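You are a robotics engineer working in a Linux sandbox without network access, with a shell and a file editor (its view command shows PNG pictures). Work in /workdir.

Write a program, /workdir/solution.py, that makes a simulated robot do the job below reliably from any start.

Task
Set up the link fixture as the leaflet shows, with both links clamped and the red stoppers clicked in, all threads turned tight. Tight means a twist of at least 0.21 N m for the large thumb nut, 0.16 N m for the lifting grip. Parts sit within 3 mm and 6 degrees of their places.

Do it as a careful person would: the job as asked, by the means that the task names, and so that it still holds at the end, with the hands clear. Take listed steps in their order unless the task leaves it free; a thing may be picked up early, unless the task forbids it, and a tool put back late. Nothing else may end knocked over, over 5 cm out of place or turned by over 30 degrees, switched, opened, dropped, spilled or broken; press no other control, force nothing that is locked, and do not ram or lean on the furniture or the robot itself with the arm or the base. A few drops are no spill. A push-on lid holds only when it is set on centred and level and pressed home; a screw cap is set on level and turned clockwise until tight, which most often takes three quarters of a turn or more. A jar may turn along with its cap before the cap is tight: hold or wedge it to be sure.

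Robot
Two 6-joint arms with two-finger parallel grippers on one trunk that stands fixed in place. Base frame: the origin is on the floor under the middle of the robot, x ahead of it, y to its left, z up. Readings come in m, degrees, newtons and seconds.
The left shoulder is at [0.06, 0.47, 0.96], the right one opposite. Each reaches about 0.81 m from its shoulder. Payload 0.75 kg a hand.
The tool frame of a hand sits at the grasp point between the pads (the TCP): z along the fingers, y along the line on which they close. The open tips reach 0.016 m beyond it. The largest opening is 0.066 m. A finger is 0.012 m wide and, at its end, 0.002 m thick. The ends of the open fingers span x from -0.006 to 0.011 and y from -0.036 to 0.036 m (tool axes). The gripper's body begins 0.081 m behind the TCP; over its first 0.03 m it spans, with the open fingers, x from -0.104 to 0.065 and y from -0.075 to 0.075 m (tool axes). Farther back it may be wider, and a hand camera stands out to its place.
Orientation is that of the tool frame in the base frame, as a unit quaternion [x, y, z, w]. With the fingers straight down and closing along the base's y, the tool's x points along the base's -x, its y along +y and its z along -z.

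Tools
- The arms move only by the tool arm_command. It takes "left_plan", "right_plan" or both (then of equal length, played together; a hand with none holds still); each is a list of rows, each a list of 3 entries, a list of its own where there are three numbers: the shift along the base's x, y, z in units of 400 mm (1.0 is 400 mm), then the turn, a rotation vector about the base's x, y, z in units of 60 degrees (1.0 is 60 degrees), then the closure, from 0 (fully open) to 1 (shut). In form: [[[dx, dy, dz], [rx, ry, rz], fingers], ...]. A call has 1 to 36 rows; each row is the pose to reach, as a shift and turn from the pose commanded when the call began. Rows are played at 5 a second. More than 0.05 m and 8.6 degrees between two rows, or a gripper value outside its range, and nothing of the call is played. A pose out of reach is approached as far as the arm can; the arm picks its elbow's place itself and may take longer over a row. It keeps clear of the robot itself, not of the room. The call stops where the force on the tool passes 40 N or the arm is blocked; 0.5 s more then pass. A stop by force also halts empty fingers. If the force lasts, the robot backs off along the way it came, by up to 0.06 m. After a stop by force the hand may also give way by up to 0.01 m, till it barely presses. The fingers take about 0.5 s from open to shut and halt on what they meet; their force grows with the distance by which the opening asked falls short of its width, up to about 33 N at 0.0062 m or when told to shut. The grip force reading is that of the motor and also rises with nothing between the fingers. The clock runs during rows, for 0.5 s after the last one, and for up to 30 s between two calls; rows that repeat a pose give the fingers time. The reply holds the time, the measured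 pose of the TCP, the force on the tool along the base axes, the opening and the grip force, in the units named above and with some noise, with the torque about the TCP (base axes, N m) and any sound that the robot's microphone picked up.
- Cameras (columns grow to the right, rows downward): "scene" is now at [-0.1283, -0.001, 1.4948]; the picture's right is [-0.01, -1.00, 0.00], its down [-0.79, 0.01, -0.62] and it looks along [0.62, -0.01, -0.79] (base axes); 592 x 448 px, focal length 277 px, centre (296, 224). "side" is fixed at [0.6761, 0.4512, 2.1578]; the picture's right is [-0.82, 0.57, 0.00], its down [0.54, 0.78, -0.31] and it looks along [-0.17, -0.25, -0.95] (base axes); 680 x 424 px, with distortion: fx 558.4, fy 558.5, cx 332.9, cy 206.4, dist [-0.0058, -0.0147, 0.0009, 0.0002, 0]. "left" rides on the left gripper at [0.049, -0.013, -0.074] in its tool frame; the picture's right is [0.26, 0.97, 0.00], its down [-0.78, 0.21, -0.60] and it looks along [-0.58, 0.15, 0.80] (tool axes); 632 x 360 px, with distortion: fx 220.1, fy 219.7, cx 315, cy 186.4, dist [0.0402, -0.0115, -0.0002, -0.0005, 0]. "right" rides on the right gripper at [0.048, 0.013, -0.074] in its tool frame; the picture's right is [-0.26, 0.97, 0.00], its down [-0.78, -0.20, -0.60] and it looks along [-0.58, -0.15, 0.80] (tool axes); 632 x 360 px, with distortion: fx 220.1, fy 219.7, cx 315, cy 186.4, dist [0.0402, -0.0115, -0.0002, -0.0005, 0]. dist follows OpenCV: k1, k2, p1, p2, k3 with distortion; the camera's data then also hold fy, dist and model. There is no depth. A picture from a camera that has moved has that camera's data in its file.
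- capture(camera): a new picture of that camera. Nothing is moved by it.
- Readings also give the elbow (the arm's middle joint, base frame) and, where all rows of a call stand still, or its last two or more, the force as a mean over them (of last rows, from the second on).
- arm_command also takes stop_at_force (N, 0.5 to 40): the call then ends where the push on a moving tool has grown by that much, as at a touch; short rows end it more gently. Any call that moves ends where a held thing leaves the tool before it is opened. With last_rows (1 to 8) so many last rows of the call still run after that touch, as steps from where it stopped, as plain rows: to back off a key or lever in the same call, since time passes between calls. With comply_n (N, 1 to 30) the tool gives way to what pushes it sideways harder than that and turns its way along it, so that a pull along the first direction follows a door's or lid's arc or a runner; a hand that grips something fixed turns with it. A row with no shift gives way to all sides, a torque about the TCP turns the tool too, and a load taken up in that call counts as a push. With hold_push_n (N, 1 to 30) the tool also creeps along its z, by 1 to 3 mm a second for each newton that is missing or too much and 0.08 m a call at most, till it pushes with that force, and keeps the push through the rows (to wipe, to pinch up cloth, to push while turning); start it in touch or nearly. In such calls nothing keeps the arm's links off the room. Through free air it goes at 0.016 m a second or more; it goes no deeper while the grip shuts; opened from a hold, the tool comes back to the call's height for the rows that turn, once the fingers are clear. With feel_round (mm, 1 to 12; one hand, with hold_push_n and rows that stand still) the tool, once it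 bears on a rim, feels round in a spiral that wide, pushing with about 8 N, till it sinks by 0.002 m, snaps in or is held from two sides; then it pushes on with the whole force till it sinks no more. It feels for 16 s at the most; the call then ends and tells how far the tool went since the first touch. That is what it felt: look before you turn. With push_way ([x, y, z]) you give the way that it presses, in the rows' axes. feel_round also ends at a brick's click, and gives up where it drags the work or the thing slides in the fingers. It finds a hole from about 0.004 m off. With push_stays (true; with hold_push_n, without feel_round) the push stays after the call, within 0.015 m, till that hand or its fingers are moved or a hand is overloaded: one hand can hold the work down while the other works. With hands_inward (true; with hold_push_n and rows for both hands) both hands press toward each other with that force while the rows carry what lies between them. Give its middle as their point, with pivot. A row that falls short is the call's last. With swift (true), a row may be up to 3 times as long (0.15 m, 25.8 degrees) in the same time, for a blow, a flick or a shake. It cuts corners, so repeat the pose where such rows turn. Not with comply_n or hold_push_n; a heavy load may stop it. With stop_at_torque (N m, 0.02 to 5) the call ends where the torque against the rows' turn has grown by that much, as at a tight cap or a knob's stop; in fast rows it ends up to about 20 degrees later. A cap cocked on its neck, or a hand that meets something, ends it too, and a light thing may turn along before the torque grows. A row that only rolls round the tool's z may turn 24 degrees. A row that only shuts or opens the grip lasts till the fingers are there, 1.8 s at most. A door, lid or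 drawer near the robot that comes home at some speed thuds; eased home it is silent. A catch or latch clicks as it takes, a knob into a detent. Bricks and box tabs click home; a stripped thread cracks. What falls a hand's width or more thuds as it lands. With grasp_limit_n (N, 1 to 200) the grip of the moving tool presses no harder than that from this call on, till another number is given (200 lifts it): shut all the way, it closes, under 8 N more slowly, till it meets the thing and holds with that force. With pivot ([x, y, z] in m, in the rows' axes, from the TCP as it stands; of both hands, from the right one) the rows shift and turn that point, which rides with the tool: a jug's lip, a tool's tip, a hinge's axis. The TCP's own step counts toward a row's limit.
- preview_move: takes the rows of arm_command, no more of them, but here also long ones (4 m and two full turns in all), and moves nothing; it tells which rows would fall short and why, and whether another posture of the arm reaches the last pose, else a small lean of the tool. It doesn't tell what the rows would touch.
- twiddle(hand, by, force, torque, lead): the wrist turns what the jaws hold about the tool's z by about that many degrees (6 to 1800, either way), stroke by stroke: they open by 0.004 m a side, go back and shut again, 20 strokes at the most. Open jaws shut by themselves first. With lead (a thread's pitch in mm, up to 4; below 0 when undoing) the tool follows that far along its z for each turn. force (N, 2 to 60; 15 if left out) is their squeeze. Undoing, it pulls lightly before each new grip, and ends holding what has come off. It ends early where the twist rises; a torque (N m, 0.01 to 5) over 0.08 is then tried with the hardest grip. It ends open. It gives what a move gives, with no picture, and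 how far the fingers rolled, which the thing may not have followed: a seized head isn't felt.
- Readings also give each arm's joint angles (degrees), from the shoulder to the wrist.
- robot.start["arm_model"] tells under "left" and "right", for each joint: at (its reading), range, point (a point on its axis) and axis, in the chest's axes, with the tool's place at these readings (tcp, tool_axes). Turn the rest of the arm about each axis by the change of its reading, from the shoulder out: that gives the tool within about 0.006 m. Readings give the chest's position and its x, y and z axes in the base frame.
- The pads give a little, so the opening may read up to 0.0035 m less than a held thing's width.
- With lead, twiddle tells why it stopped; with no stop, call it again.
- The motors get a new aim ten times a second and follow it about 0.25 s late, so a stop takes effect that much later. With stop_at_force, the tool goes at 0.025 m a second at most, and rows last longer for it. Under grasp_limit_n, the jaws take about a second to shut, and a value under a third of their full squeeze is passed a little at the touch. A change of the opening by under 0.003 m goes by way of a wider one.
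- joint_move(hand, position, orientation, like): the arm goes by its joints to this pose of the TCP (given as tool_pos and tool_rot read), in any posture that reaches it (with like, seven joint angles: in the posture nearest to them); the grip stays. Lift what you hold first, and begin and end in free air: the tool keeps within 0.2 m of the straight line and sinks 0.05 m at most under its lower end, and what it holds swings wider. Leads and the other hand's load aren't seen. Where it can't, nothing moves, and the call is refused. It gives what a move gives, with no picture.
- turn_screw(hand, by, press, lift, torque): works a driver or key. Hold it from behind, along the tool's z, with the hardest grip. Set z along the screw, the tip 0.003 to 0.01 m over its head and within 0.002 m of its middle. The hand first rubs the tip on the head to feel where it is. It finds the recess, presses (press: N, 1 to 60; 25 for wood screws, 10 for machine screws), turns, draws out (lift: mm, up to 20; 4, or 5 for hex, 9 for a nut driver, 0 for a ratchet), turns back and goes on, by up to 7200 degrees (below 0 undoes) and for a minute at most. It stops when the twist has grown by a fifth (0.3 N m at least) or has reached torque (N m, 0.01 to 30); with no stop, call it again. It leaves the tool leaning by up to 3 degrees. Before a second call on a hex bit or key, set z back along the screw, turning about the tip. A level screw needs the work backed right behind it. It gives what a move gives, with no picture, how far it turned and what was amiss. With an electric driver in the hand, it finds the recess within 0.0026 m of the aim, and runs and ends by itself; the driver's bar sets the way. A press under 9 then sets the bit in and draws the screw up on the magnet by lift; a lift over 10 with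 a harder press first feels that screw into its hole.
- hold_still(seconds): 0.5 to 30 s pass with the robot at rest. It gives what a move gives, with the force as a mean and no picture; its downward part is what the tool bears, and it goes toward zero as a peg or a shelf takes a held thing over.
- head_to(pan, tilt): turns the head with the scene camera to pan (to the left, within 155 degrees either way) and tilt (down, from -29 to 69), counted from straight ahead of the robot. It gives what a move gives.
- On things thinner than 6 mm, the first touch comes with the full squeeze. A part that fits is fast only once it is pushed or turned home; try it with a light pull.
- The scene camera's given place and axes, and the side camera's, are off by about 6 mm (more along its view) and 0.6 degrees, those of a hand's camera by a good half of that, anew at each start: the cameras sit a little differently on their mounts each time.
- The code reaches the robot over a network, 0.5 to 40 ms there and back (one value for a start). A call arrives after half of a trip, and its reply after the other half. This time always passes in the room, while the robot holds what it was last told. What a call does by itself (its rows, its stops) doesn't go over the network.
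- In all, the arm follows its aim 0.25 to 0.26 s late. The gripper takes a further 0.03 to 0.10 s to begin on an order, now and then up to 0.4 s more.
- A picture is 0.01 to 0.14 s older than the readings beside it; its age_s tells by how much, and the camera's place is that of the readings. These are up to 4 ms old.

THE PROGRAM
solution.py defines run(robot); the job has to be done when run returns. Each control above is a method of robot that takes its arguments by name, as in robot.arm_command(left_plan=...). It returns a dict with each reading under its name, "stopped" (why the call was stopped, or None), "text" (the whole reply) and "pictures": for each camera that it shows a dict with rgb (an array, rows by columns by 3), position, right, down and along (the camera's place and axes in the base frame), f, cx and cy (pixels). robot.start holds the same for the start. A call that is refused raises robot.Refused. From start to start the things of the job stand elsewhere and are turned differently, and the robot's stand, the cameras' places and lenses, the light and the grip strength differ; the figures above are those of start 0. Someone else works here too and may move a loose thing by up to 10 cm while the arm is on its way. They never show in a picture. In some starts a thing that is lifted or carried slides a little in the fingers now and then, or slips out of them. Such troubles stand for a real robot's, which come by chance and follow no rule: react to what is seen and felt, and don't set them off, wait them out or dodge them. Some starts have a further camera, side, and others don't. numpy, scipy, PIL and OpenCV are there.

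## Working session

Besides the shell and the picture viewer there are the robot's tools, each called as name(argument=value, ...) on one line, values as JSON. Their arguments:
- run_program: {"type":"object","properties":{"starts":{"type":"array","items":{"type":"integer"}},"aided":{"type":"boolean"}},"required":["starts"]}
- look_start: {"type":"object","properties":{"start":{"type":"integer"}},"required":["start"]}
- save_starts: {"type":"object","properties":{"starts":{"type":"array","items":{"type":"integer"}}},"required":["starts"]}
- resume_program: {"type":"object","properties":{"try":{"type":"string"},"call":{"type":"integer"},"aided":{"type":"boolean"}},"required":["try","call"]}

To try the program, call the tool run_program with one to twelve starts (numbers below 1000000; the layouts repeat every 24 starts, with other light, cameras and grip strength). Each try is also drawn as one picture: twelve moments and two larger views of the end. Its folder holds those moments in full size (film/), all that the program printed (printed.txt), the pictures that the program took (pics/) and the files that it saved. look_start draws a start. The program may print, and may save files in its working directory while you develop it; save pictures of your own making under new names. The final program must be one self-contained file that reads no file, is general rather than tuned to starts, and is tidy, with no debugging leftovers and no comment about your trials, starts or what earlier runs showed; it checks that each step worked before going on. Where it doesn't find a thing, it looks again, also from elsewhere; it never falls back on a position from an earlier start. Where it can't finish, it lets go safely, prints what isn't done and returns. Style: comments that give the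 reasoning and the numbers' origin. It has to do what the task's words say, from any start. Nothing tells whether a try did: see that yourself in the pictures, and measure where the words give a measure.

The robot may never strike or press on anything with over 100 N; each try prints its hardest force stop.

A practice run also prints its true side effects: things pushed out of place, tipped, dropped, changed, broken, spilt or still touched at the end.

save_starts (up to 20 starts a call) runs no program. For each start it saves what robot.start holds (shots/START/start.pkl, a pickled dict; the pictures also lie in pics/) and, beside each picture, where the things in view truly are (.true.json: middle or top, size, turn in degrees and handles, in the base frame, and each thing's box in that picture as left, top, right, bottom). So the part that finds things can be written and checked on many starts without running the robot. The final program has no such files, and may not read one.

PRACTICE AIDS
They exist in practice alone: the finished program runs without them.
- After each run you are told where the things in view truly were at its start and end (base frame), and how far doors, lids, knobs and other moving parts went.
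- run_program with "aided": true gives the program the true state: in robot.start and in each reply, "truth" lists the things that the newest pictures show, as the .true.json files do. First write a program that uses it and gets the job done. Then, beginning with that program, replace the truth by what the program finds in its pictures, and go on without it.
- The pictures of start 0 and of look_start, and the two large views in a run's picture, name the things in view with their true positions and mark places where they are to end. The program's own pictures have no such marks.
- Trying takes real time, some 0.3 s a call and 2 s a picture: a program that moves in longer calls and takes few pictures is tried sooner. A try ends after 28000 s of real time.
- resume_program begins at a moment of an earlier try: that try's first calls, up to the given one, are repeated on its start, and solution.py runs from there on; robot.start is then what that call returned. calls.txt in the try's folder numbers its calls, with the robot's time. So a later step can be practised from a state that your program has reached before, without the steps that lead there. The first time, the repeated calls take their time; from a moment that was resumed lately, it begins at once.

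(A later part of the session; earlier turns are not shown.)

```bash
cd /workdir && cat src/f_arm.py src/k_hold.py
```

```text
# ----------------------------------------------------------------------------
# One arm: its reading errors, its friction, its camera and its moves.
# ----------------------------------------------------------------------------

REACH = 597.0  # shoulder to wrist; 9 mm short of a straight elbow, where control is lost
HOVER = 35.0  # how much of the way to and from a grasp is all but plumb
CRUISE = PLATE_TOP + 78  # the lowest point of hand and load in transit: 18 mm over the studs


class Trouble(Exception):
    """A step didn't work out."""


def read_pose(reading, side):
    pose = shift(*np.array(reading[side + "_tool_pos"]) * 1000)
    pose[:3, :3] = Rotation.from_quat(reading[side + "_tool_rot"]).as_matrix()
    return pose


def sag(joints):
    """How far each joint rests from its command: after the shoulder sank, and after it rose.

    Measured over the workspace; it grows with the levers of upper arm, forearm and hand.
    """
    frames = link_frames(joints)
    upper, fore, hand = (frames[k][:3, 2] @ frames[0][:3, 0] for k in (1, 2, 6))
    return np.array([[0, 0.87 * upper - 0.27, 0, 0, 0.25, 0],
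                     [0, 1.37 * upper + 1.73 * fore + 0.35 * hand, 0.5 * fore, 0, -0.2, 0]])


class Arm:
    """Poses given to and taken from an arm are true ones, as far as it is calibrated."""

    # How large the unknown errors may be: six joint zeros, the flex of shoulder and elbow,
    # the shoulder's pose and the fingers' pose on the wrist.
    ERROR_SIZES = np.array([1, 0.7, 0.7, 3, 3, 3, 0.5, 0.5,
                            8, 8, 5, 0.2, 0.2, 0.5, 1, 1, 1.5, 0.4, 0.4, 0.4])
    GIVE = np.array([0.35, 0.19, 0.18, 1.2, 0.35, 1.2])  # degrees per N m, from pressing a table

    def __init__(self, robot, side):
        self.robot, self.side = robot, side
        self.outward = 1 if side == "left" else -1
        self.base = shift(60, 470 * self.outward, 960)
        self.errors = np.zeros(len(self.ERROR_SIZES))
        self.sightings = []
        self.load = np.zeros((0, 3))  # the corners of what it holds, in the tool frame
        self.fences = []  # the things that are too tall to pass over
        self.closure = 0.0
        self.command = self.aim = self.trim = None
        self.heard = ""
        self.take(robot.start)
        self.mount = inverse(read_pose(robot.start, side)) @ View(robot.start["pictures"][side]).pose
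        self.read_mount = self.mount

    def take(self, reading):
        self.reading = reading
        self.joints = joints_for(inverse(self.base) @ read_pose(reading, self.side))
        self.gap = reading[self.side + "_finger_gap"] * 1000
        self.force = np.array(reading[self.side + "_force"])  #DBG
        self.heard += str(reading.get("heard") or "")

    @property
    def pose(self):
        return self.true_pose(self.joints)

    @staticmethod
    def bend(joints, errors):
        flex = np.zeros(np.shape(joints))
        flex[..., 1] = errors[6] * np.sin(np.radians(joints[..., 1] + ELBOW_KINK))
        flex[..., 2] = errors[7] * np.sin(np.radians(joints[..., 1] + joints[..., 2] + joints[..., 4]))
        return errors[:6] + flex

    def true_pose(self, joints, errors=None):
        errors = self.errors if errors is None else errors
        return (self.base @ motion(errors[8:14]) @ pose_of(joints + self.bend(joints, errors))
                @ motion(errors[14:]))

    def joints_to(self, poses):
        bent = joints_for(inverse(self.base @ motion(self.errors[8:14])) @ poses
                          @ inverse(motion(self.errors[14:])))
        return bent - self.bend(bent - self.errors[:6], self.errors)

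    def calibrate(self):
        """Fit the errors to the sightings: read joints, each with the pose seen from the plate."""
        joints, seen = (np.array(column) for column in zip(*self.sightings))

        def misfit(errors):
            poses = self.true_pose(joints, errors)
            turns = Rotation.from_matrix(seen[:, :3, :3] @ poses[:, :3, :3].transpose(0, 2, 1))
            # A plate fit is good to about 0.4 mm and 0.1 degrees; a wrong one counts less.
            misses = np.c_[(seen - poses)[:, :3, 3] / 0.4, turns.as_rotvec(degrees=True) / 0.1]
            damping = (1 + np.mean(misses ** 2, axis=1, keepdims=True) / 4) ** 0.35
            return np.r_[(misses / damping).ravel(), errors / self.ERROR_SIZES]

        self.errors = least_squares(misfit, self.errors, x_scale=self.ERROR_SIZES, max_nfev=30).x

    def view_of(self, picture):
        view = View(picture)
        view.arm, view.fingers = self, finger_bulk(self.gap)
        view.joints = joints_for(inverse(self.base) @ view.pose @ inverse(self.read_mount))
        self.aim_view(view)
        return view

    def aim_view(self, view):
        view.tool = self.true_pose(view.joints)
        view.pose = view.tool @ self.mount
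        view.blockers = [(view.fingers, view.tool)]

    def look(self):
        return self.view_of(self.robot.capture(camera=self.side)["pictures"][self.side])

    def find_mount(self, views):
        """The camera sits some millimetres off its given place: the open fingers tell where."""
        for view in views:
            view.pose, view.blockers = self.read_mount, []
        fits = [Fit(finger_outline(self.gap), views, np.eye(4), shift(*self.read_mount[:3, 3]),
                    (4, 4, 4, 0.3, 0.1, 0.3), start=shift(*start),
                    reaches=(12, 8, 6, 4, 3, 2, 1, 1))
                for start in ((0, 0, -4), (0, 3, 0), (0, -3, 0), (0, 0, 5))]
        self.mount = inverse(max(fits, key=lambda fit: fit.seen).pose) @ self.read_mount
        for view in views:
            self.aim_view(view)

    def sync(self):
        """Rows count from a commanded pose that no reading tells; a joint move sets it anew."""
        self.command = self.joints - sag(self.joints).mean(0)
        pose = self.base @ pose_of(self.command)
        self.take(self.robot.joint_move(
            hand=self.side, position=list(pose[:3, 3] / 1000),
            orientation=list(Rotation.from_matrix(pose[:3, :3]).as_quat())))

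    def play(self, commands, swift=False, **options):
        """Send these joint commands as rows, in as many calls as the limits ask for."""
        longest = np.array([48, 8.3]) * (3 if swift else 1)
        while commands:
            origin, steps = pose_of(self.command), [np.zeros((2, 3))]
            while commands and len(steps) < 32 and np.linalg.norm(steps[-1][1]) < 150:
                self.command, *commands = commands
                pose = pose_of(self.command)
                step = np.array([(pose - origin)[:3, 3], rotation_vector(pose @ inverse(origin))])
                count = int(np.max(np.linalg.norm(step - steps[-1], axis=1) / longest)) + 1
                steps.extend(np.linspace(steps[-1], step, count + 1)[1:])
            rows = [[list(move / 400), list(rotation / 60), self.closure]
                    for move, rotation in steps[1:]]
            reply = self.robot.arm_command(**{self.side + "_plan": rows}, swift=swift, **options)
            self.take(reply)
            if reply["stopped"]:
                self.command = self.joints
                raise Trouble(reply["stopped"])
            if "out of reach" in reply["text"]:
                self.sync()
                raise Trouble("a pose was out of reach")

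    def follow(self, poses, push=0.0, sinking=False, **options):
        """Move through these poses to about 2 mm; push (N) bears down by the joints' give."""
        before, commands = self.joints, []
        sunk, risen = sag(before)
        lifted = (before - self.command - sunk)[1] / max((risen - sunk)[1], 0.5)
        for joints in self.joints_to(np.array(poses)):
            # The shoulder's friction takes about 0.3 degrees of travel to change sides.
            lifted = np.clip(lifted - (joints - before)[1] / 0.3, 0, not sinking)
            commands.append(joints - (1 - lifted, lifted) @ sag(joints)
                            + self.GIVE * torques_for(joints, np.array([0, 0, -push, 0, 0, 0])))
            before = joints
        self.aim, self.trim = poses[-1], np.zeros(3)
        self.play(commands + commands[-1:], **options)

    def move(self, goal, stride=8.0):
        self.follow(line(self.pose, goal, stride))

    def over(self, pose, height):
        """The pose at this height on the way down to a pose.

        The way slants a little toward the shoulder: then the elbow only ever folds, and
        its friction, worth 3 mm, always lies on the same side.
        """
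        slant = 0.1 + (self.base[2, 3] - apply(pose, (0, 0, -HAND))[2]) / REACH
        return raised(self.drawn_in(pose, -max(slant, 0) * min(height, HOVER)), height)

    def descend(self, goal, stride=4.0, free=True):
        """Go on down. If the arm hangs free, what lasts of its last miss is taken off the aim."""
        waist = hinge(2, self.joints[0])[:3, :3]
        if free:
            self.trim -= (0.5, 1, 0.4) * np.clip((self.pose - self.aim)[:3, 3] @ waist, -4, 4)
        trim, trimmed = self.trim, shift(*waist @ self.trim)
        self.follow(line(trimmed @ self.aim, trimmed @ goal, stride), sinking=True)
        self.aim, self.trim = goal, trim
        say("miss", (self.pose - goal)[:3, 3] @ waist, trim, self.force[2])  #DBG

    def relax(self):
        """Take the push off the command, so that the arm stays put when the fingers open."""
        self.play([self.joints - (0.75, 0.25) @ sag(self.joints)])

    def drawn_in(self, pose, by):
        return shift(*by * unit((self.base - pose)[:2, 3])) @ pose

    def reach_to(self, poses):
        bend = np.radians(self.joints_to(poses)[..., 2] - ELBOW_KINK)
        return np.sqrt(UPPER_ARM ** 2 + FOREARM ** 2 + 2 * UPPER_ARM * FOREARM * np.cos(bend))

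    def aloft(self, pose):
        """The pose lifted over all that stands on the table, in reach and off the fences."""
        points = np.vstack([hand_points(WIDEST), self.load])
        pose = raised(pose, max(0, CRUISE - apply(pose, points)[:, 2].min()))
        for _ in range(40):
            if self.reach_to(pose) <= REACH and all(
                    fence.distance(apply(pose, points)) > 12 for fence in self.fences):
                break
            pose = self.drawn_in(pose, 4)
        return pose

    def way_down(self, pose, height):
        top = self.over(pose, max(HOVER, height + 18))
        return [top, *line(top, self.over(pose, height), 8)]

    def travel(self, *ending, gap=None):
        """Up, across by the joints, which keeps them in their ranges, and down to these poses."""
        start, end = self.aloft(self.pose), self.aloft(ending[0])
        first, last = self.joints_to(np.array([start, end]))
        count = int(np.max(np.abs(last - first) / (4, 4, 7, 7, 7, 7))) + 1
        across = [self.aloft(pose) for pose in self.true_pose(np.linspace(first, last, count + 1))]
        way = line(self.pose, start, 25) + across + line(end, ending[0], 20) + list(ending)
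        if gap is not None:
            self.closure = 1 - gap / WIDEST
        self.follow([pose for pose, after in zip(way, way[1:]) if not np.allclose(pose, after)]
                    + way[-1:])

    def set_gap(self, gap, **options):
        self.closure = 1 - gap / WIDEST
        self.play([self.command] * 2, **options)


# ----------------------------------------------------------------------------
# Picking a part up, holding it and putting it down.
# ----------------------------------------------------------------------------

def lookout(arm, tool):
    """A pose aloft from which the camera sees the place of this grasp."""
    rise = (arm.aloft(tool) - tool)[2, 3]
    return arm.aloft(shift(*-0.8 * rise * tool[:2, 2]) @ tool)


def opening(grasp, tool, obstacles):
    """The widest useful opening that keeps the fingers off their neighbours."""
    gaps = [grasp.width + extra for extra in OPEN_BY]
    return next((gap for gap in gaps if clearance(raised(tool, 2), gap, obstacles) > 4), gaps[-1])


def pick_up(bench, thing, pick):
    grasp, arm = pick.grasp, pick.grasp.arm
    thing.pose = pick.pose
    views = bench.look_from(arm, [lookout(arm, thing.pose @ grasp.tool)])
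    bench.confirm(thing, views)
    tool = thing.pose @ grasp.tool
    arm.travel(*arm.way_down(tool, 10), gap=opening(grasp, tool, bench.others(thing)))
    bench.confirm(thing, [*views, arm.look()])
    arm.descend(thing.pose @ grasp.tool)
    arm.set_gap(0)
    say("closed", arm.gap, grasp.width, step_of(inverse(arm.pose) @ thing.pose @ grasp.tool)[:3])  #DBG
    if not -5 < arm.gap - grasp.width < 2:
        arm.set_gap(grasp.width + OPEN_BY[-1])
        raise Trouble(f"the fingers didn't close on the {thing.kind.name}")
    hold = bench.hold = Hold(bench, thing, grasp)
    arm.move(raised(arm.pose, HOVER))
    return hold


class Hold:
    """A part in a hand; inside is the part's pose in the tool frame."""

    def __init__(self, bench, thing, grasp):
        self.bench, self.thing, self.grasp, self.arm = bench, thing, grasp, grasp.arm
        self.origin, self.slid = thing.pose, False
        # The pads centre and square the part; only offsets along them survive the squeeze.
        pad = shift(*thing.kind.pad)
        offset = step_of(inverse(self.arm.pose @ pad) @ thing.pose @ grasp.tool @ pad)
        self.inside = pad @ motion(offset * (1, 0, 1, 0, 1, 0)) @ inverse(grasp.tool @ pad)
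        view = self.arm.look()
        self.adopt(view, self.fit(view, (1.5, 0.3, 0.3, 0.7, 0.7, 0.7)))

    @property
    def pose(self):
        return self.arm.pose @ self.inside

    def tool_for(self, pose, height=0.0):
        return self.arm.over(pose @ inverse(self.inside), height)

    def height_over(self, pose):
        return (self.pose - pose)[2, 3]

    def fit(self, view, sigma, sunk=0.0):
        """Fit the held part; sigma counts along the pads, across them and upward."""
        frame = shift(*apply(view.tool, self.thing.kind.pad)) @ turn(z=bearing(view.tool[:3, 1]) - 90)
        return Fit(self.thing.shape, [view], raised(view.tool @ self.inside, -sunk), frame, sigma)

    def adopt(self, view, fit):
        snap("held", view, [(self.thing, fit.pose)], fit.match, step_of(inverse(view.tool @ self.inside @ self.grasp.grip) @ fit.pose @ self.grasp.grip), self.arm.gap)  #DBG
        self.thing.pose = fit.pose
        self.inside = inverse(view.tool) @ fit.pose
        self.arm.load = apply(self.inside, self.thing.shape.corners)

    def check(self, view):
        """See that the part is still held, and how."""
        if self.arm.gap < 2:
            raise Trouble(f"the {self.thing.kind.name} slipped out of the fingers")
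        firm = self.fit(view, (0.6, 0.3, 0.3, 0.7, 1, 0.7))
        slid = max((self.fit(view, (2, 0.5, 3, 4, 6, 3), sunk) for sunk in range(0, 19, 3)),
                   key=lambda fit: fit.match)
        has_slid = slid.match > firm.match + 0.15
        if has_slid: say("SLID", firm.match, slid.match)  #DBG
        self.slid |= has_slid
        self.adopt(view, slid if has_slid else firm)

    def check_resting(self, view, pose):
        """One picture can't tell nearer from higher; resting at the height of pose settles it."""
        sunk = np.clip(self.height_over(pose), -3, 20)
        self.adopt(view, self.fit(view, (2.5, 0.5, 0.3, 2, 3, 1), sunk))

    def release(self):
        arm = self.arm
        arm.relax()
        self.thing.pose = self.pose
        arm.load, self.bench.hold = np.zeros((0, 3)), None
        arm.set_gap(opening(self.grasp, arm.pose, self.bench.others(self.thing)))

    def set_down(self, pose):
        arm = self.arm
        arm.travel(*arm.way_down(self.tool_for(pose), 20))
        self.check(arm.look())
        arm.descend(self.tool_for(pose, 6))
        arm.descend(self.tool_for(pose, -4.5 if self.slid else -2))
        self.release()
        self.thing.pose = pose
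        arm.move(raised(arm.pose, HOVER))
        self.bench.confirm(self.thing, [arm.look()])
```

```bash
cd /workdir && cat src/h_find.py src/i_plan.py src/j_bench.py
```

```text
# ----------------------------------------------------------------------------
# Finding the loose things. Many views vote on the colour of each cell of the
# space over the table; templates propose things there, and edge fits judge them.
# ----------------------------------------------------------------------------

CELL = 3.0
LAYER = 5.0  # the cells' height; eleven layers hold the tallest part


def colour_classes(view):
    """Each pixel's material, from its tones against the table's in the same camera."""
    light, red, blue = np.moveaxis(view.tones - view.arm.table_tones, -1, 0)
    grey = red > 0.085  # the table is short of red by 0.17
    return np.select([red > 0.55, blue < -0.72, (blue < -0.18) & (red > 0.03), blue - red > 0.3,
                      light < np.where(grey, -0.45, -1.15), grey],
                     [RED, YELLOW, BRASS, BLUE, DARK, PALE], GREEN)


def steepness(view, points):
    """How much a view counts at these points: near and steep ones count most."""
    rays = view.pose[:3, 3] - points
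    return (100 * rays[..., 2] / np.sum(rays * rays, axis=-1)) ** 2


class Votes:
    """shares[layer, i, j, colour]: how many of the views see that colour in that cell."""

    def __init__(self, views, low, high, floor, layers=11):
        self.low, self.floor = np.array(low, float), floor
        self.places = np.moveaxis(np.mgrid[low[0]:high[0]:CELL, low[1]:high[1]:CELL], 0, -1)
        sums = np.zeros((layers, *self.places.shape[:2], 7), np.float32)
        for view in views:
            free = ~view.covered(view.blockers, 3)
            image = np.float32(np.eye(7)[colour_classes(view)] * free[..., None])
            for layer, total in enumerate(sums):
                points = np.insert(self.places, 2, floor + layer * LAYER, axis=-1)
                total += sample(image, view.project(points)) * steepness(view, points)[..., None]
        self.shares = sums / (sums.sum(-1, keepdims=True) + 1e-3)

    def proposals(self, kind, rest, allowed):
        """The allowed cells where a thing may rest like this, as (score, pose) pairs."""
        places, layers, colours, weights = template(kind, rest)
        hub = np.argmin(np.linalg.norm(places, axis=1))
        cells = np.argwhere(allowed & (self.shares[layers[hub], ..., colours[hub]] > 0.25))
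        if kind is RACK:
            cells = cells[np.all(cells % 2 == 0, axis=1)]
        upright = abs(rest[2, 2]) > 0.99
        yaws = [0] if upright and not kind.fold else np.arange(0, 360 / max(kind.fold, 1), 10)
        scores = np.zeros((len(yaws), len(cells)))
        for score, yaw in zip(scores, yaws):
            steps = np.int32(np.round(places @ turn(z=yaw)[:2, :2].T / CELL))
            i, j = np.moveaxis((cells[:, None] + steps).clip(0, np.array(self.places.shape[:2]) - 1),
                               -1, 0)
            score[:] = self.shares[layers, i, j, colours] @ weights
        found = []
        for _ in range(kind.count + 2):
            if scores.max(initial=0) < 0.25:
                break
            yaw, cell = np.unravel_index(scores.argmax(), scores.shape)
            place = self.places[tuple(cells[cell])]
            # Which end is which shows better in the edges, so both ways are proposed.
            for flip in (0, 180) if len(yaws) == 36 else (0,):
                found.append((scores.max(), shift(*place, self.floor) @ turn(z=yaws[yaw] + flip) @ rest))
            scores[:, np.linalg.norm(cells - cells[cell], axis=1) * CELL < kind.shape.radius] = 0
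        return found


def template(kind, rest):
    """Cells on a thing's top, where its colour should be, and round it, where it shouldn't."""
    stride = max(2.0, kind.shape.radius / 12)
    steps = np.arange(-18, 19) * stride
    places = np.stack(np.meshgrid(steps, steps), -1).reshape(-1, 2)
    tops = []
    for planes in kind.shape.planes:
        planes = planes @ inverse(rest)
        rise = planes[:, 2] + 1e-9
        cut = -(places @ planes[:, :2].T + planes[:, 3]) / rise
        top, bottom = cut[:, rise > 0].min(1), cut[:, rise < 0].max(1)
        tops.append(np.where(top > bottom, top, 0))
    top, piece = np.max(tops, axis=0), np.argmax(tops, axis=0)
    inside = np.flatnonzero(top > 0)
    distances = np.linalg.norm(places[:, None] - places[inside], axis=-1)
    nearest = inside[distances.argmin(1)]
    around = np.flatnonzero((distances.min(1) > 3.9) & (distances.min(1) <= 4 + stride))
    used = np.r_[inside, around]
    weights = np.r_[np.full(len(inside), 1 / len(inside)), np.full(len(around), -1 / len(around))]
    return (places[used], np.int32(np.round(top[nearest[used]] / LAYER)).clip(0, 10),
            kind.colours[piece[nearest[used]]], weights)


def best_views(views, point, blockers):
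    showing = [view for view in views if view.shows(point[None], blockers)[0]]
    return sorted(showing, key=lambda view: -steepness(view, point))[:4]


def fit_resting(kind, pose, views, blockers, start=None):
    """Fit a thing that lies still: it may be a little elsewhere, but hardly higher or tilted."""
    middle = apply(pose, kind.shape.middle)
    nearest = min([np.linalg.norm(view.pose[:3, 3] - middle) for view in views], default=300)
    first = max(3, 700 / nearest)  # 3 mm, in pixels
    fit = Fit(kind.shape, views, pose, shift(*middle), (4, 4, 1, 0.4, 0.4, 8), blockers, start,
              reaches=(first, 0.7 * first, 2, 1.4, 1, 0.8))
    fit.merit = fit.match - 0.01 * fit.step[2] ** 2
    return fit


def find_things(views, floors, wanted, known):
    """The things of the wanted kinds (one entry for each) that these views show.

    floors: the votes over each level that a thing may lie on, with the cells that it has.
    """
    blockers = [(thing.shape, thing.pose) for thing in known]
    judged = []
    for kind, (votes, allowed) in product(dict.fromkeys(wanted), floors):
        for rest in kind.rests:
            for score, pose in votes.proposals(kind, rest, allowed):
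                showing = best_views(views, apply(pose, kind.shape.middle), blockers)
                fit = fit_resting(kind, pose, showing, blockers)
                if fit.match > 0.25:
                    judged.append((score + fit.merit + 0.1 * (rest is kind.rests[0]),
                                   Thing(kind, fit.pose)))
    wanted, found = list(wanted), []
    for merit, thing in sorted(judged, key=lambda entry: -entry[0]):
        if merit > 0.75 and thing.kind in wanted and not any(
                overlap(thing, other) for other in [*known, *found]):
            wanted.remove(thing.kind)
            found.append(thing)
            thing.merit = merit, max([m for m, t in judged if t is not thing and overlap(t, thing)], default=0)  #DBG
    return found


def overlap(thing, other):
    """Whether two things would share space, or one would hover over the other."""
    if np.linalg.norm((thing.middle - other.middle)[:2]) < 12 and other.kind in PARTS:
        return True
    return any(a.distance(apply(b.pose, [b.shape.middle, *b.shape.points[::5]])) < -2.5
               for a, b in ((thing, other), (other, thing)))


# ----------------------------------------------------------------------------
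# Planning. The plate is too far for upright fingers, so the hand leans about
# the line on which it closes. Where no one grasp suits both ends of a part's
# way, the part is set down in between: to change hands, heading or its upper side.
# ----------------------------------------------------------------------------

OPEN_BY = (14.0, 9.0, 6.0)  # how much wider than the part the fingers open, as room allows


def upright(pose):
    return pose[2, 2] > 0.95


def twins(kind, pose):
    """The turns about its own axis that leave a thing looking the same and its grips level."""
    stride = 360 / kind.fold if kind.fold else 10 if abs(pose[2, 2]) > 0.95 else 180
    return hinge(2, np.arange(0, 360, stride))


class Grasp:
    """An arm's hold on a kind of part; tool is the tool's pose in the part's frame."""

    def __init__(self, arm, kind, grip, lean):
        self.arm, self.grip, self.lean = arm, grip, lean
        self.tool = grip @ turn(y=180 - lean) @ shift(*-np.array(kind.pad))
        self.width = np.ptp(apply(inverse(grip), kind.shape.corners)[:, 1])


def strain(arm, tools):
    """The cost of these tool poses: endless outside the joints' ranges, least when easy."""
    waist, _, elbow, forearm, wrist, roll = np.moveaxis(arm.joints_to(tools), -1, 0)
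    reach = np.maximum(arm.reach_to(tools), arm.reach_to(raised(tools, 35)))
    lean = np.degrees(np.arctan2(-tools[..., 2, 0], -tools[..., 2, 2]))
    # A straight wrist is singular; beyond 50 degrees of lean the body hangs under the fingers.
    possible = ((reach < REACH - 2) & (elbow < 135) & (wrist > 20) & (wrist < 120)
                & (np.abs(waist) < 100) & (np.abs(forearm) < 100) & (np.abs(roll) < 165)
                & (np.abs(lean) < 52) & (np.abs(tools[..., 2, 1]) < 0.1))
    cost = ((lean - 15) / 30) ** 2 + (roll / 130) ** 2 + (np.maximum(reach - 565, 0) / 40) ** 2
    return np.where(possible, cost, np.inf)


def clearance(tool, gap, obstacles):
    """The room that the hand has at this pose and on its way down to it.

    Faces that lie just under the fingertips don't count: the height is held by touch.
    """
    points = apply(tool, hand_points(gap))
    lowest = points[:, 2].min()
    if min([lowest - TABLE, *(thing.distance(points) for thing in obstacles)]) < -0.5:
        return -1.0
    points[:, 2] = np.maximum(points[:, 2], apply(tool, FINGER_TIP)[:, 2].min() + 8)
    swept = np.vstack([points + height * UP for height in (0, 12, 30, 70)])
    return min([apply(tool, BODY)[:, 2].min() - TABLE,
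                *(thing.distance(swept) for thing in obstacles)])


def crowding(room):
    return np.inf if room < 1.5 else max(0.0, 7 - room) ** 2 / 12


class Handling:
    """A grasp on a part that lies at one of its stations, in the given pose."""

    def __init__(self, station, pose, grasp, cost):
        self.station, self.pose, self.grasp, self.cost = station, pose, grasp, cost
        self.checked = False


def cheapest_chain(handlings, goal):
    """The cheapest row of pick, put, pick, put ... that leads from station 0 to goal."""
    stations = {0: (0.0, [])}
    for _ in range(4):
        held = {}
        for pick in handlings:
            cost, chain = stations.get(pick.station, (np.inf, None))
            cost += pick.cost + 2.5  # each further grasp is a risk of its own
            if cost < held.get(pick.grasp, (np.inf,))[0]:
                held[pick.grasp] = cost, [*chain, pick]
        for put in handlings:
            cost, chain = held.get(put.grasp, (np.inf, None))
            if cost + put.cost < stations.get(put.station, (np.inf,))[0]:
                stations[put.station] = cost + put.cost, [*chain, put]
    return stations.get(goal, (np.inf, None))


def plan_way(arms, thing, goal, spots, obstacles):
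    """The cost and the handlings that bring a thing to the goal pose, by way of these spots."""
    kind = thing.kind
    stations = [thing.pose, goal]
    for rest in kind.rests[:1] if upright(thing.pose) else kind.rests:
        round_about = not kind.fold and abs(rest[2, 2]) > 0.95
        for yaw in [0] if round_about else np.arange(0, 360 / max(kind.fold, 1), 20):
            stations += [shift(*spot, TABLE) @ turn(z=yaw) @ rest for spot in spots]
    leans = range(-50, 51, 5) if upright(thing.pose) else range(-180, 180, 5)
    handlings = []
    for arm in arms:
        grasps = [Grasp(arm, kind, grip, lean) for grip in kind.grips for lean in leans]
        tools = np.array([grasp.tool for grasp in grasps])
        # A kind's first grip is its best.
        off_best = np.abs([(grasp.grip - kind.grips[0])[:3, 3] for grasp in grasps]) @ (0.02, 0, 0.2)
        for station, pose in enumerate(stations):
            poses = pose @ twins(kind, pose)
            costs = strain(arm, poses[:, None] @ tools) + off_best
            handlings += [Handling(station, poses[i], grasps[j], costs[i, j])
                          for i, j in np.argwhere(np.isfinite(costs))]
    # Room is slow to reckon, so only the handlings of the best chain so far are checked.
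    while True:
        cost, chain = cheapest_chain(handlings, 1)
        unchecked = [handling for handling in chain or () if not handling.checked]
        if not unchecked:
            return cost, chain
        for handling in unchecked:
            handling.checked = True
            handling.cost += crowding(clearance(handling.pose @ handling.grasp.tool,
                                                handling.grasp.width + OPEN_BY[-1], obstacles))


# ----------------------------------------------------------------------------
# The bench: what is where, and the looks that keep this up to date.
# ----------------------------------------------------------------------------

# Where each hand looks from, as (heading, radius, height, lean, yaw) from the left shoulder;
# mirrored for the right. Together they show each place on the table from three sides or more.
SURVEY = [(2, 360, -10, -10, 0), (-28, 370, -10, -5, 0), (-56, 420, -10, 0, 0),
          (-58, 540, -10, 5, 20), (-42, 560, -10, 10, 0), (-22, 530, -10, 5, 0),
          (0, 510, -10, 0, 0), (2, 470, -10, 0, -70), (-14, 540, -10, 0, -105),
          (-38, 540, -20, 0, -105), (-60, 560, -10, 10, 70), (-25, 450, -10, 5, 75)]
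PARKED = (0, 320, 30, 0, 0)
TABLE_BOUNDS = (220, -620), (880, 760)  # what the hands can reach and see of it
NEARBY = 150.0  # a moved part is within 100 mm of where it was


def post(arm, heading, radius, height, lean, yaw):
    return (arm.base @ turn(z=heading * arm.outward) @ shift(radius, 0, height)
            @ turn(z=yaw * arm.outward) @ turn(y=180 - lean))


def largest_patch(mask):
    count, labels = cv2.connectedComponents(np.uint8(mask))
    return labels == 1 + np.argmax(np.bincount(labels.ravel(), minlength=max(count, 2))[1:])


def square(side):
    return np.ones((round(side / CELL) // 2 * 2 + 1,) * 2)


class Bench:
    def __init__(self, robot):
        self.robot = robot
        self.arms = [Arm(robot, side) for side in ("left", "right")]
        self.things = []
        self.plate = None
        self.working = None
        self.hold = None

    @property
    def loose(self):
        return [thing for thing in self.things if thing.kind in PARTS and not thing.seat]

    @property
    def missing(self):
        kinds = [thing.kind for thing in self.things]
        return [kind for kind in PARTS for _ in range(kind.count - kinds.count(kind))]

    def others(self, thing):
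        return [other for other in self.things if other is not thing]

    def blockers(self, thing):
        return [(other.shape, other.pose) for other in self.others(thing)]

    def engage(self, arm):
        """Only one arm is out over the table at a time; the other waits before its shoulder."""
        if self.working not in (None, arm):
            self.working.travel(post(self.working, *PARKED))
        self.working = arm

    def look_from(self, arm, poses):
        self.engage(arm)
        views = []
        for pose in poses:
            arm.travel(arm.aloft(pose), gap=WIDEST)
            views.append(arm.look())
        return views

    def find_plate(self):
        for pan, tilt in ((0, 50), (15, 42), (-15, 42)):
            self.robot.head_to(pan=pan, tilt=tilt)
            pose = spot_plate(View(self.robot.capture(camera="scene")["pictures"]["scene"]))
            if pose is not None:
                return Thing(FIXTURE, pose)
        raise Trouble("the fixture plate wasn't seen")

    def survey(self):
        """Calibrate both arms on the plate, and find all that is on the table."""
        for arm in self.arms:
            arm.sync()
            arm.travel(post(arm, *PARKED), gap=WIDEST)
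        self.plate = self.find_plate()
        views = []
        for arm in self.arms:
            # Low, leaning looks at the plate add the postures in which the work is done.
            over = raised(self.plate.pose @ shift(-40, 70 * arm.outward), 95)
            heading = bearing((over - arm.base)[:2, 3])
            close = [over @ turn(z=heading + yaw) @ turn(y=180 - lean)
                     for yaw, lean in ((35, 30), (0, 12), (-35, 30))]
            own = self.look_from(arm, [post(arm, *place) for place in SURVEY] + close)
            arm.find_mount(own[:3])
            arm.table_tones = table_tones(own[:len(SURVEY)])
            if calibrate_on_plate(arm, own, self.plate.pose) < 3:
                raise Trouble(f"the {arm.side} hand's camera didn't make out the plate")
            views += own
        self.inspect_strangers(self.chart(views))

    def chart(self, views):
        """Make out the table, the leaflet and all loose things from the survey's views."""
        votes = Votes(views, *TABLE_BOUNDS, TABLE)
        green = votes.shares[0, ..., GREEN] > 0.5
        self.table_edge = cv2.convexHull(np.float32(votes.places[largest_patch(green)]))
        on_table = self.on_table(votes.places, 10)
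        behind = votes.places[..., 0] > self.plate.middle[0] + PLATE_SIZE[0] / 2 + 35
        bulky = cv2.morphologyEx(np.uint8(on_table & behind & ~green), cv2.MORPH_OPEN, square(40))
        self.things = [self.plate]
        if bulky.any():
            # The leaflet is 250 mm high and leans back by more than 50 mm.
            foot = cv2.boxPoints(cv2.minAreaRect(np.float32(votes.places[largest_patch(bulky)])))
            self.fence("leaflet", [(x + lean, y, TABLE + z) for x, y in foot
                                   for lean, z in ((0, 0), (50, 260))])
        # A wall may stand a hand's breadth beside the table.
        self.fence("wall", box(1200, 200, 0, 1500) + (600, self.table_edge[..., 1].max() + 120, 0))
        wanted = [kind for kind in PARTS for _ in range(kind.count) if kind is not WASHER]
        for thing in find_things(views, [(votes, on_table & (bulky == 0))],
                                 [RACK, FULL_STAND, *wanted], self.things):
            if thing.kind is FULL_STAND:
                self.things += [Thing(WASHER, thing.pose @ peg) for peg in STAND_PEGS]
                thing = Thing(STAND, thing.pose)
            self.things.append(thing)
        return votes

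    def look_round(self, place):
        """Close views of a place from three sides."""
        arm = min(self.arms, key=lambda arm: np.linalg.norm(place - arm.base[:2, 3]))
        poses = []
        for yaw in bearing(place - arm.base[:2, 3]) + np.array([-55, 0, 55]):
            choices = np.array([shift(*place, TABLE) @ turn(z=yaw) @ turn(y=-lean - 15)
                                @ shift(z=135) @ turn(y=195) for lean in (15, 0, 30, -15)])
            poses.append(choices[np.argmax(np.isfinite(strain(arm, choices)))])
        return self.look_from(arm, poses)

    def inspect(self, place):
        """Bring the chart up to date round a place: things may have been moved or toppled."""
        views = self.look_round(place)
        for thing in self.loose:
            showing = best_views(views, thing.middle, self.blockers(thing))
            if len(showing) > 1 and np.linalg.norm(thing.middle[:2] - place) < NEARBY:
                if fit_resting(thing.kind, thing.pose, showing, self.blockers(thing)).match < 0.3:
                    say("gone", thing.kind.name, thing.middle)  #DBG
                    self.things.remove(thing)
        table = Votes(views, place - NEARBY, place + NEARBY, TABLE)
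        floors = [(table, self.on_table(table.places, 0))]
        for thing in self.things:
            if thing.kind in (FIXTURE, RACK, STAND):
                top = apply(thing.pose, thing.shape.pieces[0])[:, 2].max()
                floors.append((Votes(views, place - NEARBY, place + NEARBY, top),
                               thing.gaps(table.places, top - 1) < 0))
        found = find_things(views, floors, self.missing, self.things)
        say("inspect", place, [kind.name for kind in self.missing])  #DBG
        for thing in found: snap("found", views[-1], [(thing, thing.pose)], thing.kind.name, thing.middle, angle_between(thing.pose[:3, 2], UP), thing.merit)  #DBG
        self.things += found

    def inspect_strangers(self, votes):
        """Look closely at the largest patches that no known thing explains, while any is missing."""
        strange = votes.shares[1][..., [GREEN, BLUE]].sum(-1) < 0.5
        for thing in self.things:
            for height in (2, 10, 20, 40):
                strange &= thing.gaps(votes.places, TABLE + height) > 8
        strange &= self.on_table(votes.places, 4)
        for _ in range(6):
            if self.missing and strange.any():
                patch = largest_patch(strange)
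                self.inspect(np.median(votes.places[patch], axis=0))
                strange &= ~patch

    def search(self):
        """Look for the missing parts all over the table, then on the plate and the rack."""
        views = [view for arm in self.arms
                 for view in self.look_from(arm, [post(arm, *place) for place in SURVEY])]
        self.inspect_strangers(Votes(views, *TABLE_BOUNDS, TABLE))
        for thing in self.things[:]:
            if self.missing and thing.kind in (FIXTURE, RACK):
                self.inspect(thing.middle[:2])

    def confirm(self, thing, views):
        """Update a resting thing's pose from new views, the last of which must show it there."""
        fit = fit_resting(thing.kind, thing.pose, views, self.blockers(thing))
        last = fit_resting(thing.kind, fit.pose, views[-1:], self.blockers(thing))
        snap("refit", views[-1], [(thing, fit.pose)], fit.match, last.match, fit.step)  #DBG
        if min(fit.match, last.match) < 0.35:
            raise Trouble(f"the {thing.kind.name} isn't where it should be")
        thing.pose = fit.pose

    def plate_in(self, view):
        """The plate's pose as this view shows it: what is left of the arm's errors cancels."""
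        fit = Fit(PLATE, [view], self.plate.pose, shift(*view.tool[:3, 3]),
                  (1, 1, 0.7, 0.15, 0.15, 0.2), self.blockers(self.plate))
        snap("plate", view, [(self.plate, fit.pose)] + ([(self.hold.thing, self.hold.thing.pose)] if self.hold else []), fit.match, fit.step[:3])  #DBG
        return fit.pose

    def fence(self, name, corners):
        self.things.append(Thing(Kind(name, 1, Shape([corners], spacing=100), PALE, 1), np.eye(4)))
        for arm in self.arms:
            arm.fences.append(self.things[-1])

    def on_table(self, places, margin):
        sides = ConvexHull(self.table_edge[:, 0]).equations
        return np.max(places @ sides[:, :2].T + sides[:, 2], axis=-1) < -margin

    def free_spots(self, thing):
        """Some roomy places on the table, well apart, where a part can wait."""
        places = np.mgrid[300:620:15.0, -400:560:15.0].reshape(2, -1).T
        places = places[self.on_table(places, thing.shape.radius + 20)]
        room = np.min([other.gaps(places, z)
                       for other in self.others(thing) for z in (TABLE + 6, TABLE + 18)], axis=0)
        farthest = np.max([np.linalg.norm(places - arm.base[:2, 3], axis=1) for arm in self.arms],
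                          axis=0)
        room -= thing.shape.radius
        liking = np.where(room > 8, np.minimum(room, 45) - 0.1 * farthest, -np.inf)
        spots = []
        while len(spots) < 6 and liking.max(initial=-np.inf) > -np.inf:
            spots.append(places[liking.argmax()])
            liking[np.linalg.norm(places - spots[-1], axis=1) < 80] = -np.inf
        return spots

    def plan(self, thing, seat):
        return plan_way(self.arms, thing, raised(self.plate.pose @ seat.pose, seat.let_go),
                        self.free_spots(thing), self.others(thing))
```

```bash
cd /workdir && cat src/l_mount.py src/m_job.py dev/harness.py dev/exp12.py build.py src/c_hand.py
```

```text
# ----------------------------------------------------------------------------
# Fitting a held part to its seat, clicking it in, and turning it tight.
# ----------------------------------------------------------------------------

PITCH = 1.25  # of the M8 studs, in mm a turn
TIGHT = {NUT: 0.21, GRIP: 0.16}  # N m, from the task


def insert(hold, seat, place):
    """Lower the part into its hole or onto its pegs; a miss is lifted and aimed anew."""
    bench, arm = hold.bench, hold.arm
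    mouth = raised(place, seat.entry)
    # 18 mm leave room for a part that has slid down in the fingers on the way.
    arm.travel(*arm.way_down(hold.tool_for(bench.plate.pose @ mouth), 18))
    for attempt in range(7):
        view = arm.look()
        hold.check(view)
        plate = bench.plate_in(view)
        # If two true aims missed, the next ones ring the place.
        astray = turn(z=144 * attempt)[:3, 0] * 1.3 * (attempt > 1)
        aim = shift(*astray) @ plate @ mouth
        arm.descend(hold.tool_for(aim, 6))
        arm.descend(hold.tool_for(aim, -6.5), stride=3)
        say("probe", hold.height_over(aim))  #DBG
        if hold.height_over(aim) < -2.5:
            bottom = seat.let_go - 4
            if bottom < seat.entry - 10:
                arm.descend(raised(hold.tool_for(plate @ place), bottom), free=False)
                say("lowered", hold.height_over(plate @ place))  #DBG
            if hold.height_over(plate @ place) < seat.let_go + 3:
                return
        elif hold.slid or attempt:
            hold.check_resting(arm.look(), aim)
        way = arm.way_down(hold.tool_for(aim), 14)
        arm.follow(line(arm.pose, raised(arm.pose, (way[0] - arm.pose)[2, 3]), 8) + way)
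    raise Trouble(f"the {seat.name} wouldn't go in")


def height_seen(bench, arm, thing):
    """How high the camera sees a part over its seat."""
    view = arm.look()
    place = inverse(bench.plate.pose) @ thing.pose
    place[2, 3] = thing.seat.pose[2, 3]
    home = bench.plate_in(view) @ place
    fit = max((Fit(thing.shape, [view], raised(home, height), home, (0.4, 0.4, 2, 1, 1, 1),
                   bench.blockers(thing)) for height in (0, 2.5, 5, 8)), key=lambda fit: fit.match)
    snap("seated", view, [(thing, fit.pose)], fit.match, step_of(inverse(home) @ fit.pose))  #DBG
    if fit.match < 0.3:
        raise Trouble(f"the {thing.seat.name} isn't to be seen in its place")
    return (fit.pose - home)[2, 3]


def click_in(arm, thing):
    """Press on the stopper's cap with the shut fingertips till it is heard to snap."""
    top = apply(thing.pose, UP * thing.shape.corners[:, 2].max())
    tool = shift(*top - apply(arm.pose, FINGER_TIP[0])) @ arm.pose
    for push in (6, 12, 18):
        if "snap" not in arm.heard:
            arm.set_gap(0)
            arm.follow(arm.way_down(tool, 7))
            arm.descend(raised(tool, -1.5))
            arm.follow([arm.pose], push=push, sinking=True)
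            say("pressed", (arm.pose - tool)[:3, 3], arm.force)  #DBG
            arm.move(raised(tool, HOVER))
    if "snap" not in arm.heard:
        raise Trouble(f"the {thing.seat.name} didn't click in")
    arm.set_gap(WIDEST / 2)


def sweep(grasp, place, obstacles):
    """The tool's poses, 8 degrees apart, along the longest clockwise turn with this grasp."""
    yaws = bearing(place - grasp.arm.base[:3, 3]) + np.arange(104, -105, -8)
    tools = shift(*place) @ hinge(2, yaws) @ grasp.tool
    free = [np.isfinite(cost) and clearance(tool, grasp.width + OPEN_BY[0], obstacles) > 3
            for tool, cost in zip(tools, strain(grasp.arm, tools))]
    return tools[largest_patch([free])[0]]


def screw_down(bench, arm, thing):
    """Turn a threaded part stroke by stroke, swinging the leaning hand round its stud."""
    kind, home = thing.kind, (bench.plate.pose @ thing.seat.pose)[:3, 3]
    grasps = [Grasp(arm, kind, kind.grips[0], lean) for lean in range(0, 51, 5)]
    ways = [sweep(grasp, home, bench.others(thing)) for grasp in grasps]
    way, grasp = max(zip(ways, grasps), key=lambda pair: len(pair[0]) - pair[1].lean / 5)
    gap = grasp.width + OPEN_BY[0]
    height = height_seen(bench, arm, thing)
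    say("sweep", grasp.lean, len(way))  #DBG
    arm.travel(*arm.way_down(raised(way[0], height), 6), gap=gap)
    while height > -2 * PITCH:
        arm.descend(raised(way[0], max(height, 0)))
        arm.set_gap(0)
        if abs(arm.gap - grasp.width) > 4:
            raise Trouble(f"the fingers didn't close on the {thing.seat.name}")
        try:
            arm.follow(raised(way[1:], max(height, 0)), push=1, stop_at_torque=0.12)
        except Trouble:
            break
        say("stroke", height, apply(arm.pose, PAD) - apply(way[0], PAD), arm.force, arm.reading[arm.side + "_torque"][2])  #DBG
        height -= PITCH * 8 * (len(way) - 1) / 360
        arm.relax()
        arm.set_gap(gap)
        arm.follow([*raised(way[-2::-2], max(height, 0) + 12),
                    arm.over(raised(way[0], max(height, 0)), 6)], swift=True)
    say("snug", height, arm.reading[arm.side + "_torque"][2], arm.gap)  #DBG
    arm.set_gap(gap)
    arm.move(raised(arm.pose, HOVER))
    arm.sync()
    height = height_seen(bench, arm, thing)
    k = max(0, len(way) // 2 - 2)
    arm.travel(*arm.way_down(raised(way[k], height), 6), gap=gap)
    arm.descend(raised(way[k], height))
    arm.set_gap(0)
    start, base = arm.pose, arm.command - arm.joints
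    for angle in range(3, 31, 3):
        arm.play([base + arm.joints_to(about(home, turn(z=-angle)) @ start)] * 3)
        say("tight", angle, rotation_vector(arm.pose @ inverse(start))[2], arm.reading[arm.side + "_torque"][2], apply(arm.pose, PAD) - apply(start, PAD), arm.gap, arm.reading[arm.side + "_grip_force"])  #DBG
    arm.set_gap(gap)
    arm.move(raised(arm.pose, HOVER))


def mount(hold, seat, pose):
    bench, arm, thing = hold.bench, hold.arm, hold.thing
    place = raised(inverse(bench.plate.pose) @ pose, -seat.let_go)
    arm.heard = ""
    insert(hold, seat, place)
    hold.release()
    thing.pose, thing.seat = bench.plate.pose @ place, seat
    arm.move(raised(arm.pose, HOVER))
    if thing.kind is STOPPER:
        height_seen(bench, arm, thing)
        click_in(arm, thing)
    if thing.kind in TIGHT:
        screw_down(bench, arm, thing)
    if height_seen(bench, arm, thing) > 2.5:
        raise Trouble(f"the {seat.name} sits too high")


# ----------------------------------------------------------------------------
# The job.
# ----------------------------------------------------------------------------

def free_hand(bench):
    """After a trouble: put back what is still held, open the fingers and lift the hand."""
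    arm, hold = bench.working, bench.hold
    if hold and arm.gap > 2:
        hold.set_down(hold.origin)
    elif arm.closure == 1 and arm.gap > 2:
        arm.set_gap(arm.gap + OPEN_BY[1])
    arm.load, bench.hold = np.zeros((0, 3)), None
    arm.travel(arm.aloft(raised(arm.pose, 10)))
    arm.sync()


def fill(bench, seat):
    """Get a part into this seat, one grasp at a time; each is planned from what is then known."""
    for _ in range(12):
        if not any(thing.kind is seat.kind for thing in bench.loose):
            bench.search()
        plans = [(*bench.plan(thing, seat), thing) for thing in bench.loose if thing.kind is seat.kind]
        if not plans:
            raise Trouble(f"no {seat.kind.name} was found")
        cost, chain, thing = min(plans, key=lambda plan: plan[0])
        if not chain:
            raise Trouble(f"no grasp reaches the {seat.kind.name}")
        say("==", seat.name, cost, [(h.grasp.arm.side, h.grasp.lean) for h in chain[::2]], thing.middle); checkpoint(bench)  #DBG
        try:
            hold = pick_up(bench, thing, chain[0])
            if len(chain) == 2:
                return mount(hold, seat, chain[1].pose)
            hold.set_down(chain[1].pose)
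        except Trouble as trouble:
            say("TROUBLE", str(trouble)[:75])  #DBG
            dropped = bench.hold and bench.working.gap < 2
            place = bench.working.pose[:2, 3]
            free_hand(bench)
            bench.things.remove(thing)
            bench.inspect(place if dropped else thing.middle[:2])
    raise Trouble(f"twelve grasps didn't get the {seat.name} in")


# ---- development harness
import os, pickle, io, time, base64, traceback
_N=[0]; _T=[0.0]; _OUT={}
def _f(name,mode):
    if name not in _OUT: _OUT[name]=open(name,mode)
    return _OUT[name]
def _fmt(a):
    if isinstance(a,(float,np.floating)): return '%.2f'%a
    if isinstance(a,np.ndarray) or (isinstance(a,(list,tuple)) and a and isinstance(a[0],float)): return '['+' '.join('%.1f'%v if abs(v)>=0.95 else ('%.2f'%v).replace('0.','.') for v in np.ravel(a))+']'
    return str(a)
def say(*a):
    f=_f('say.txt','w'); f.write('%d %.0fs '%(_N[0],_T[0])+' '.join(map(_fmt,a))+'\n'); f.flush()
def _rec(d):
    f=_f('log.pkl','wb'); pickle.dump(d,f); f.flush()
def snap(tag,view,items,*a):
    say(tag,*a)
    _rec(dict(snap=tag,n=_N[0],side=view.arm.side,pose=view.pose,tool=view.tool,gap=view.arm.gap,items=[(t.kind.name,p) for t,p in items]))
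def _named():
    return {**{'k'+k.name:k for k in PARTS+[FIXTURE,RACK,STAND]},**{'h'+k.name:k.shape for k in PARTS+[FIXTURE,RACK,STAND]},**{'s'+s.name:s for s in SEATS}}
def checkpoint(bench):
    ids={id(v):k for k,v in _named().items()}; ids[id(bench.robot)]='robot'
    with open('ck_%d.pkl'%_N[0],'wb') as f:
        p=pickle.Pickler(f); p.persistent_id=lambda o:ids.get(id(o)); p.dump(bench)
def restore(data,robot):
    u=pickle.Unpickler(io.BytesIO(data))
    class U(pickle.Unpickler):
        def persistent_load(s,k): return robot if k=='robot' else _named()[k]
        def find_class(s,m,n): return globals()[n] if m=='soldev' else super().find_class(m,n)
    return U(io.BytesIO(data)).load()
import sys,types
_m=sys.modules['soldev']=types.ModuleType('soldev')
for _c in (Bench,Arm,Thing,Kind,Shape,Hold,Grasp): _c.__module__='soldev'; setattr(_m,_c.__name__,_c)
class Spy:
    def __init__(s,robot): s._r=robot; s.start=robot.start; s.Refused=robot.Refused; _rec(dict(n=0,name='start',r=s._lean(robot.start)))
    def _lean(s,r): return {**r,'pictures':{c:{k:v for k,v in p.items() if k!='rgb'} for c,p in (r.get('pictures') or {}).items()}}
    def __getattr__(s,name):
        def call(**kw):
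            try: r=getattr(s._r,name)(**kw)
            except s.Refused as e: say('REFUSED',name,e); raise
            _N[0]+=1; _T[0]=r.get('time_s',_T[0]); _rec(dict(n=_N[0],name=name,kw=kw,r=s._lean(r)))
            extra=[l for l in r['text'].split('\n') if l and not l.startswith(('left','right','time_s','chest','head'))]
            if name!='capture' and (extra or r.get('stopped')): say('TEXT',r.get('stopped'),extra)
            return r
        return call
def begin(robot):
    robot=Spy(robot); say(os.getcwd())
    if RESUME:
        _N[0]=RESUME[0]; return restore(base64.b64decode(RESUME[1]),robot)
    bench=Bench(robot); bench.hold=None; bench.survey()
    say('survey',len(bench.loose),[len(a.sightings) for a in bench.arms],bench.plate.pose[:3,3]); checkpoint(bench)
    return bench
def run(robot):
    t0=time.time(); bench=begin(robot)
    try:
        for seat in SEATS:
            if not any(t.seat is seat for t in bench.things):
                try: fill(bench,seat)
                except Trouble as e:
                    say('GAVEUP',e)
                    if bench.hold or seat.kind in (PIN,POST,LINK,STRAP,WASHER): break
    except Exception: say('CRASH',traceback.format_exc()[-600:])
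    checkpoint(bench); say('end wall',time.time()-t0)
import sys,glob,base64,re
src=''.join(open(f).read() for f in sorted(glob.glob('/workdir/src/[a-y]_*.py')))
if sys.argv[1]=='final':
    out=''.join(l for l in src.splitlines(True) if '#DBG' not in l).rstrip()+'\n'
else:
    res=None
    if len(sys.argv)>2: res=(int(sys.argv[3]),base64.b64encode(open(f'/workdir/runs/{sys.argv[2]}/ck_{sys.argv[3]}.pkl','rb').read()).decode())
    out=src+f'RESUME={res!r}\n'+open('/workdir/dev/harness.py').read()+open(f'/workdir/dev/{sys.argv[1]}.py').read()
compile(out,'solution.py','exec'); open('/workdir/solution.py','w').write(out); print(len(out.splitlines()),'lines')
# ----------------------------------------------------------------------------
# The gripper, in its tool frame. The finger's corners were triangulated from
# the hand cameras at several openings; y counts from the finger's inner tip.
# ----------------------------------------------------------------------------

FINGER_TIP = [(8.8, 0.1, 16.3), (-1.3, 0.1, 14.85), (8.8, 0.43, 16.3), (-1.3, 0.43, 14.85)]
FINGER_WAIST = [(-20.3, 5.4, -38.7), (19.3, 5.7, -38.7), (19.3, 26.4, -38.7), (-14, 26.4, -38.7)]
FINGER_KNEE = [(x, y, z) for y in (6.3, 29) for x, z in
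               ((20, -41), (24, -44.5), (27, -48), (28, -52), (26.5, -57), (12, -81), (-32, -81))]
WIDEST = 66.0
PAD = (3.5, 0.0, 11.0)  # the middle of the pad's last centimetre
# The gripper's body as the robot's description gives it: its front face and its far corners.
BODY = np.array([(x, y, -81) for x in np.linspace(-104, 65, 26) for y in np.linspace(-75, 75, 23)]
                + [(x, y, -150) for x in (-104, 65) for y in (-75, 75)])


def both_fingers(pieces, gap):
    return [(np.array(piece) + (0, gap / 2, 0)) * (1, side, 1)
            for piece in pieces for side in (1, -1)]


def finger_outline(gap):
    """The fingers' straight outer edges, by which a hand's camera is located."""
    shape = Shape(both_fingers([FINGER_TIP + FINGER_WAIST], gap))
    x, _, z = shape.points.T
    shape.lengths[(z < -38) | ((z < -23) & (x > 6))] = 0  # these run into or behind the knee
    shape.sharp[:] = False
    return shape


def finger_bulk(gap):
    pieces = [FINGER_TIP + FINGER_WAIST, FINGER_WAIST + FINGER_KNEE]
    return Shape(both_fingers(pieces, gap), spacing=100)


ONE_FINGER = Shape([FINGER_TIP + FINGER_WAIST, FINGER_WAIST + FINGER_KNEE], spacing=3).points


def hand_points(gap):
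    return np.vstack([*both_fingers([ONE_FINGER], gap), BODY])
```

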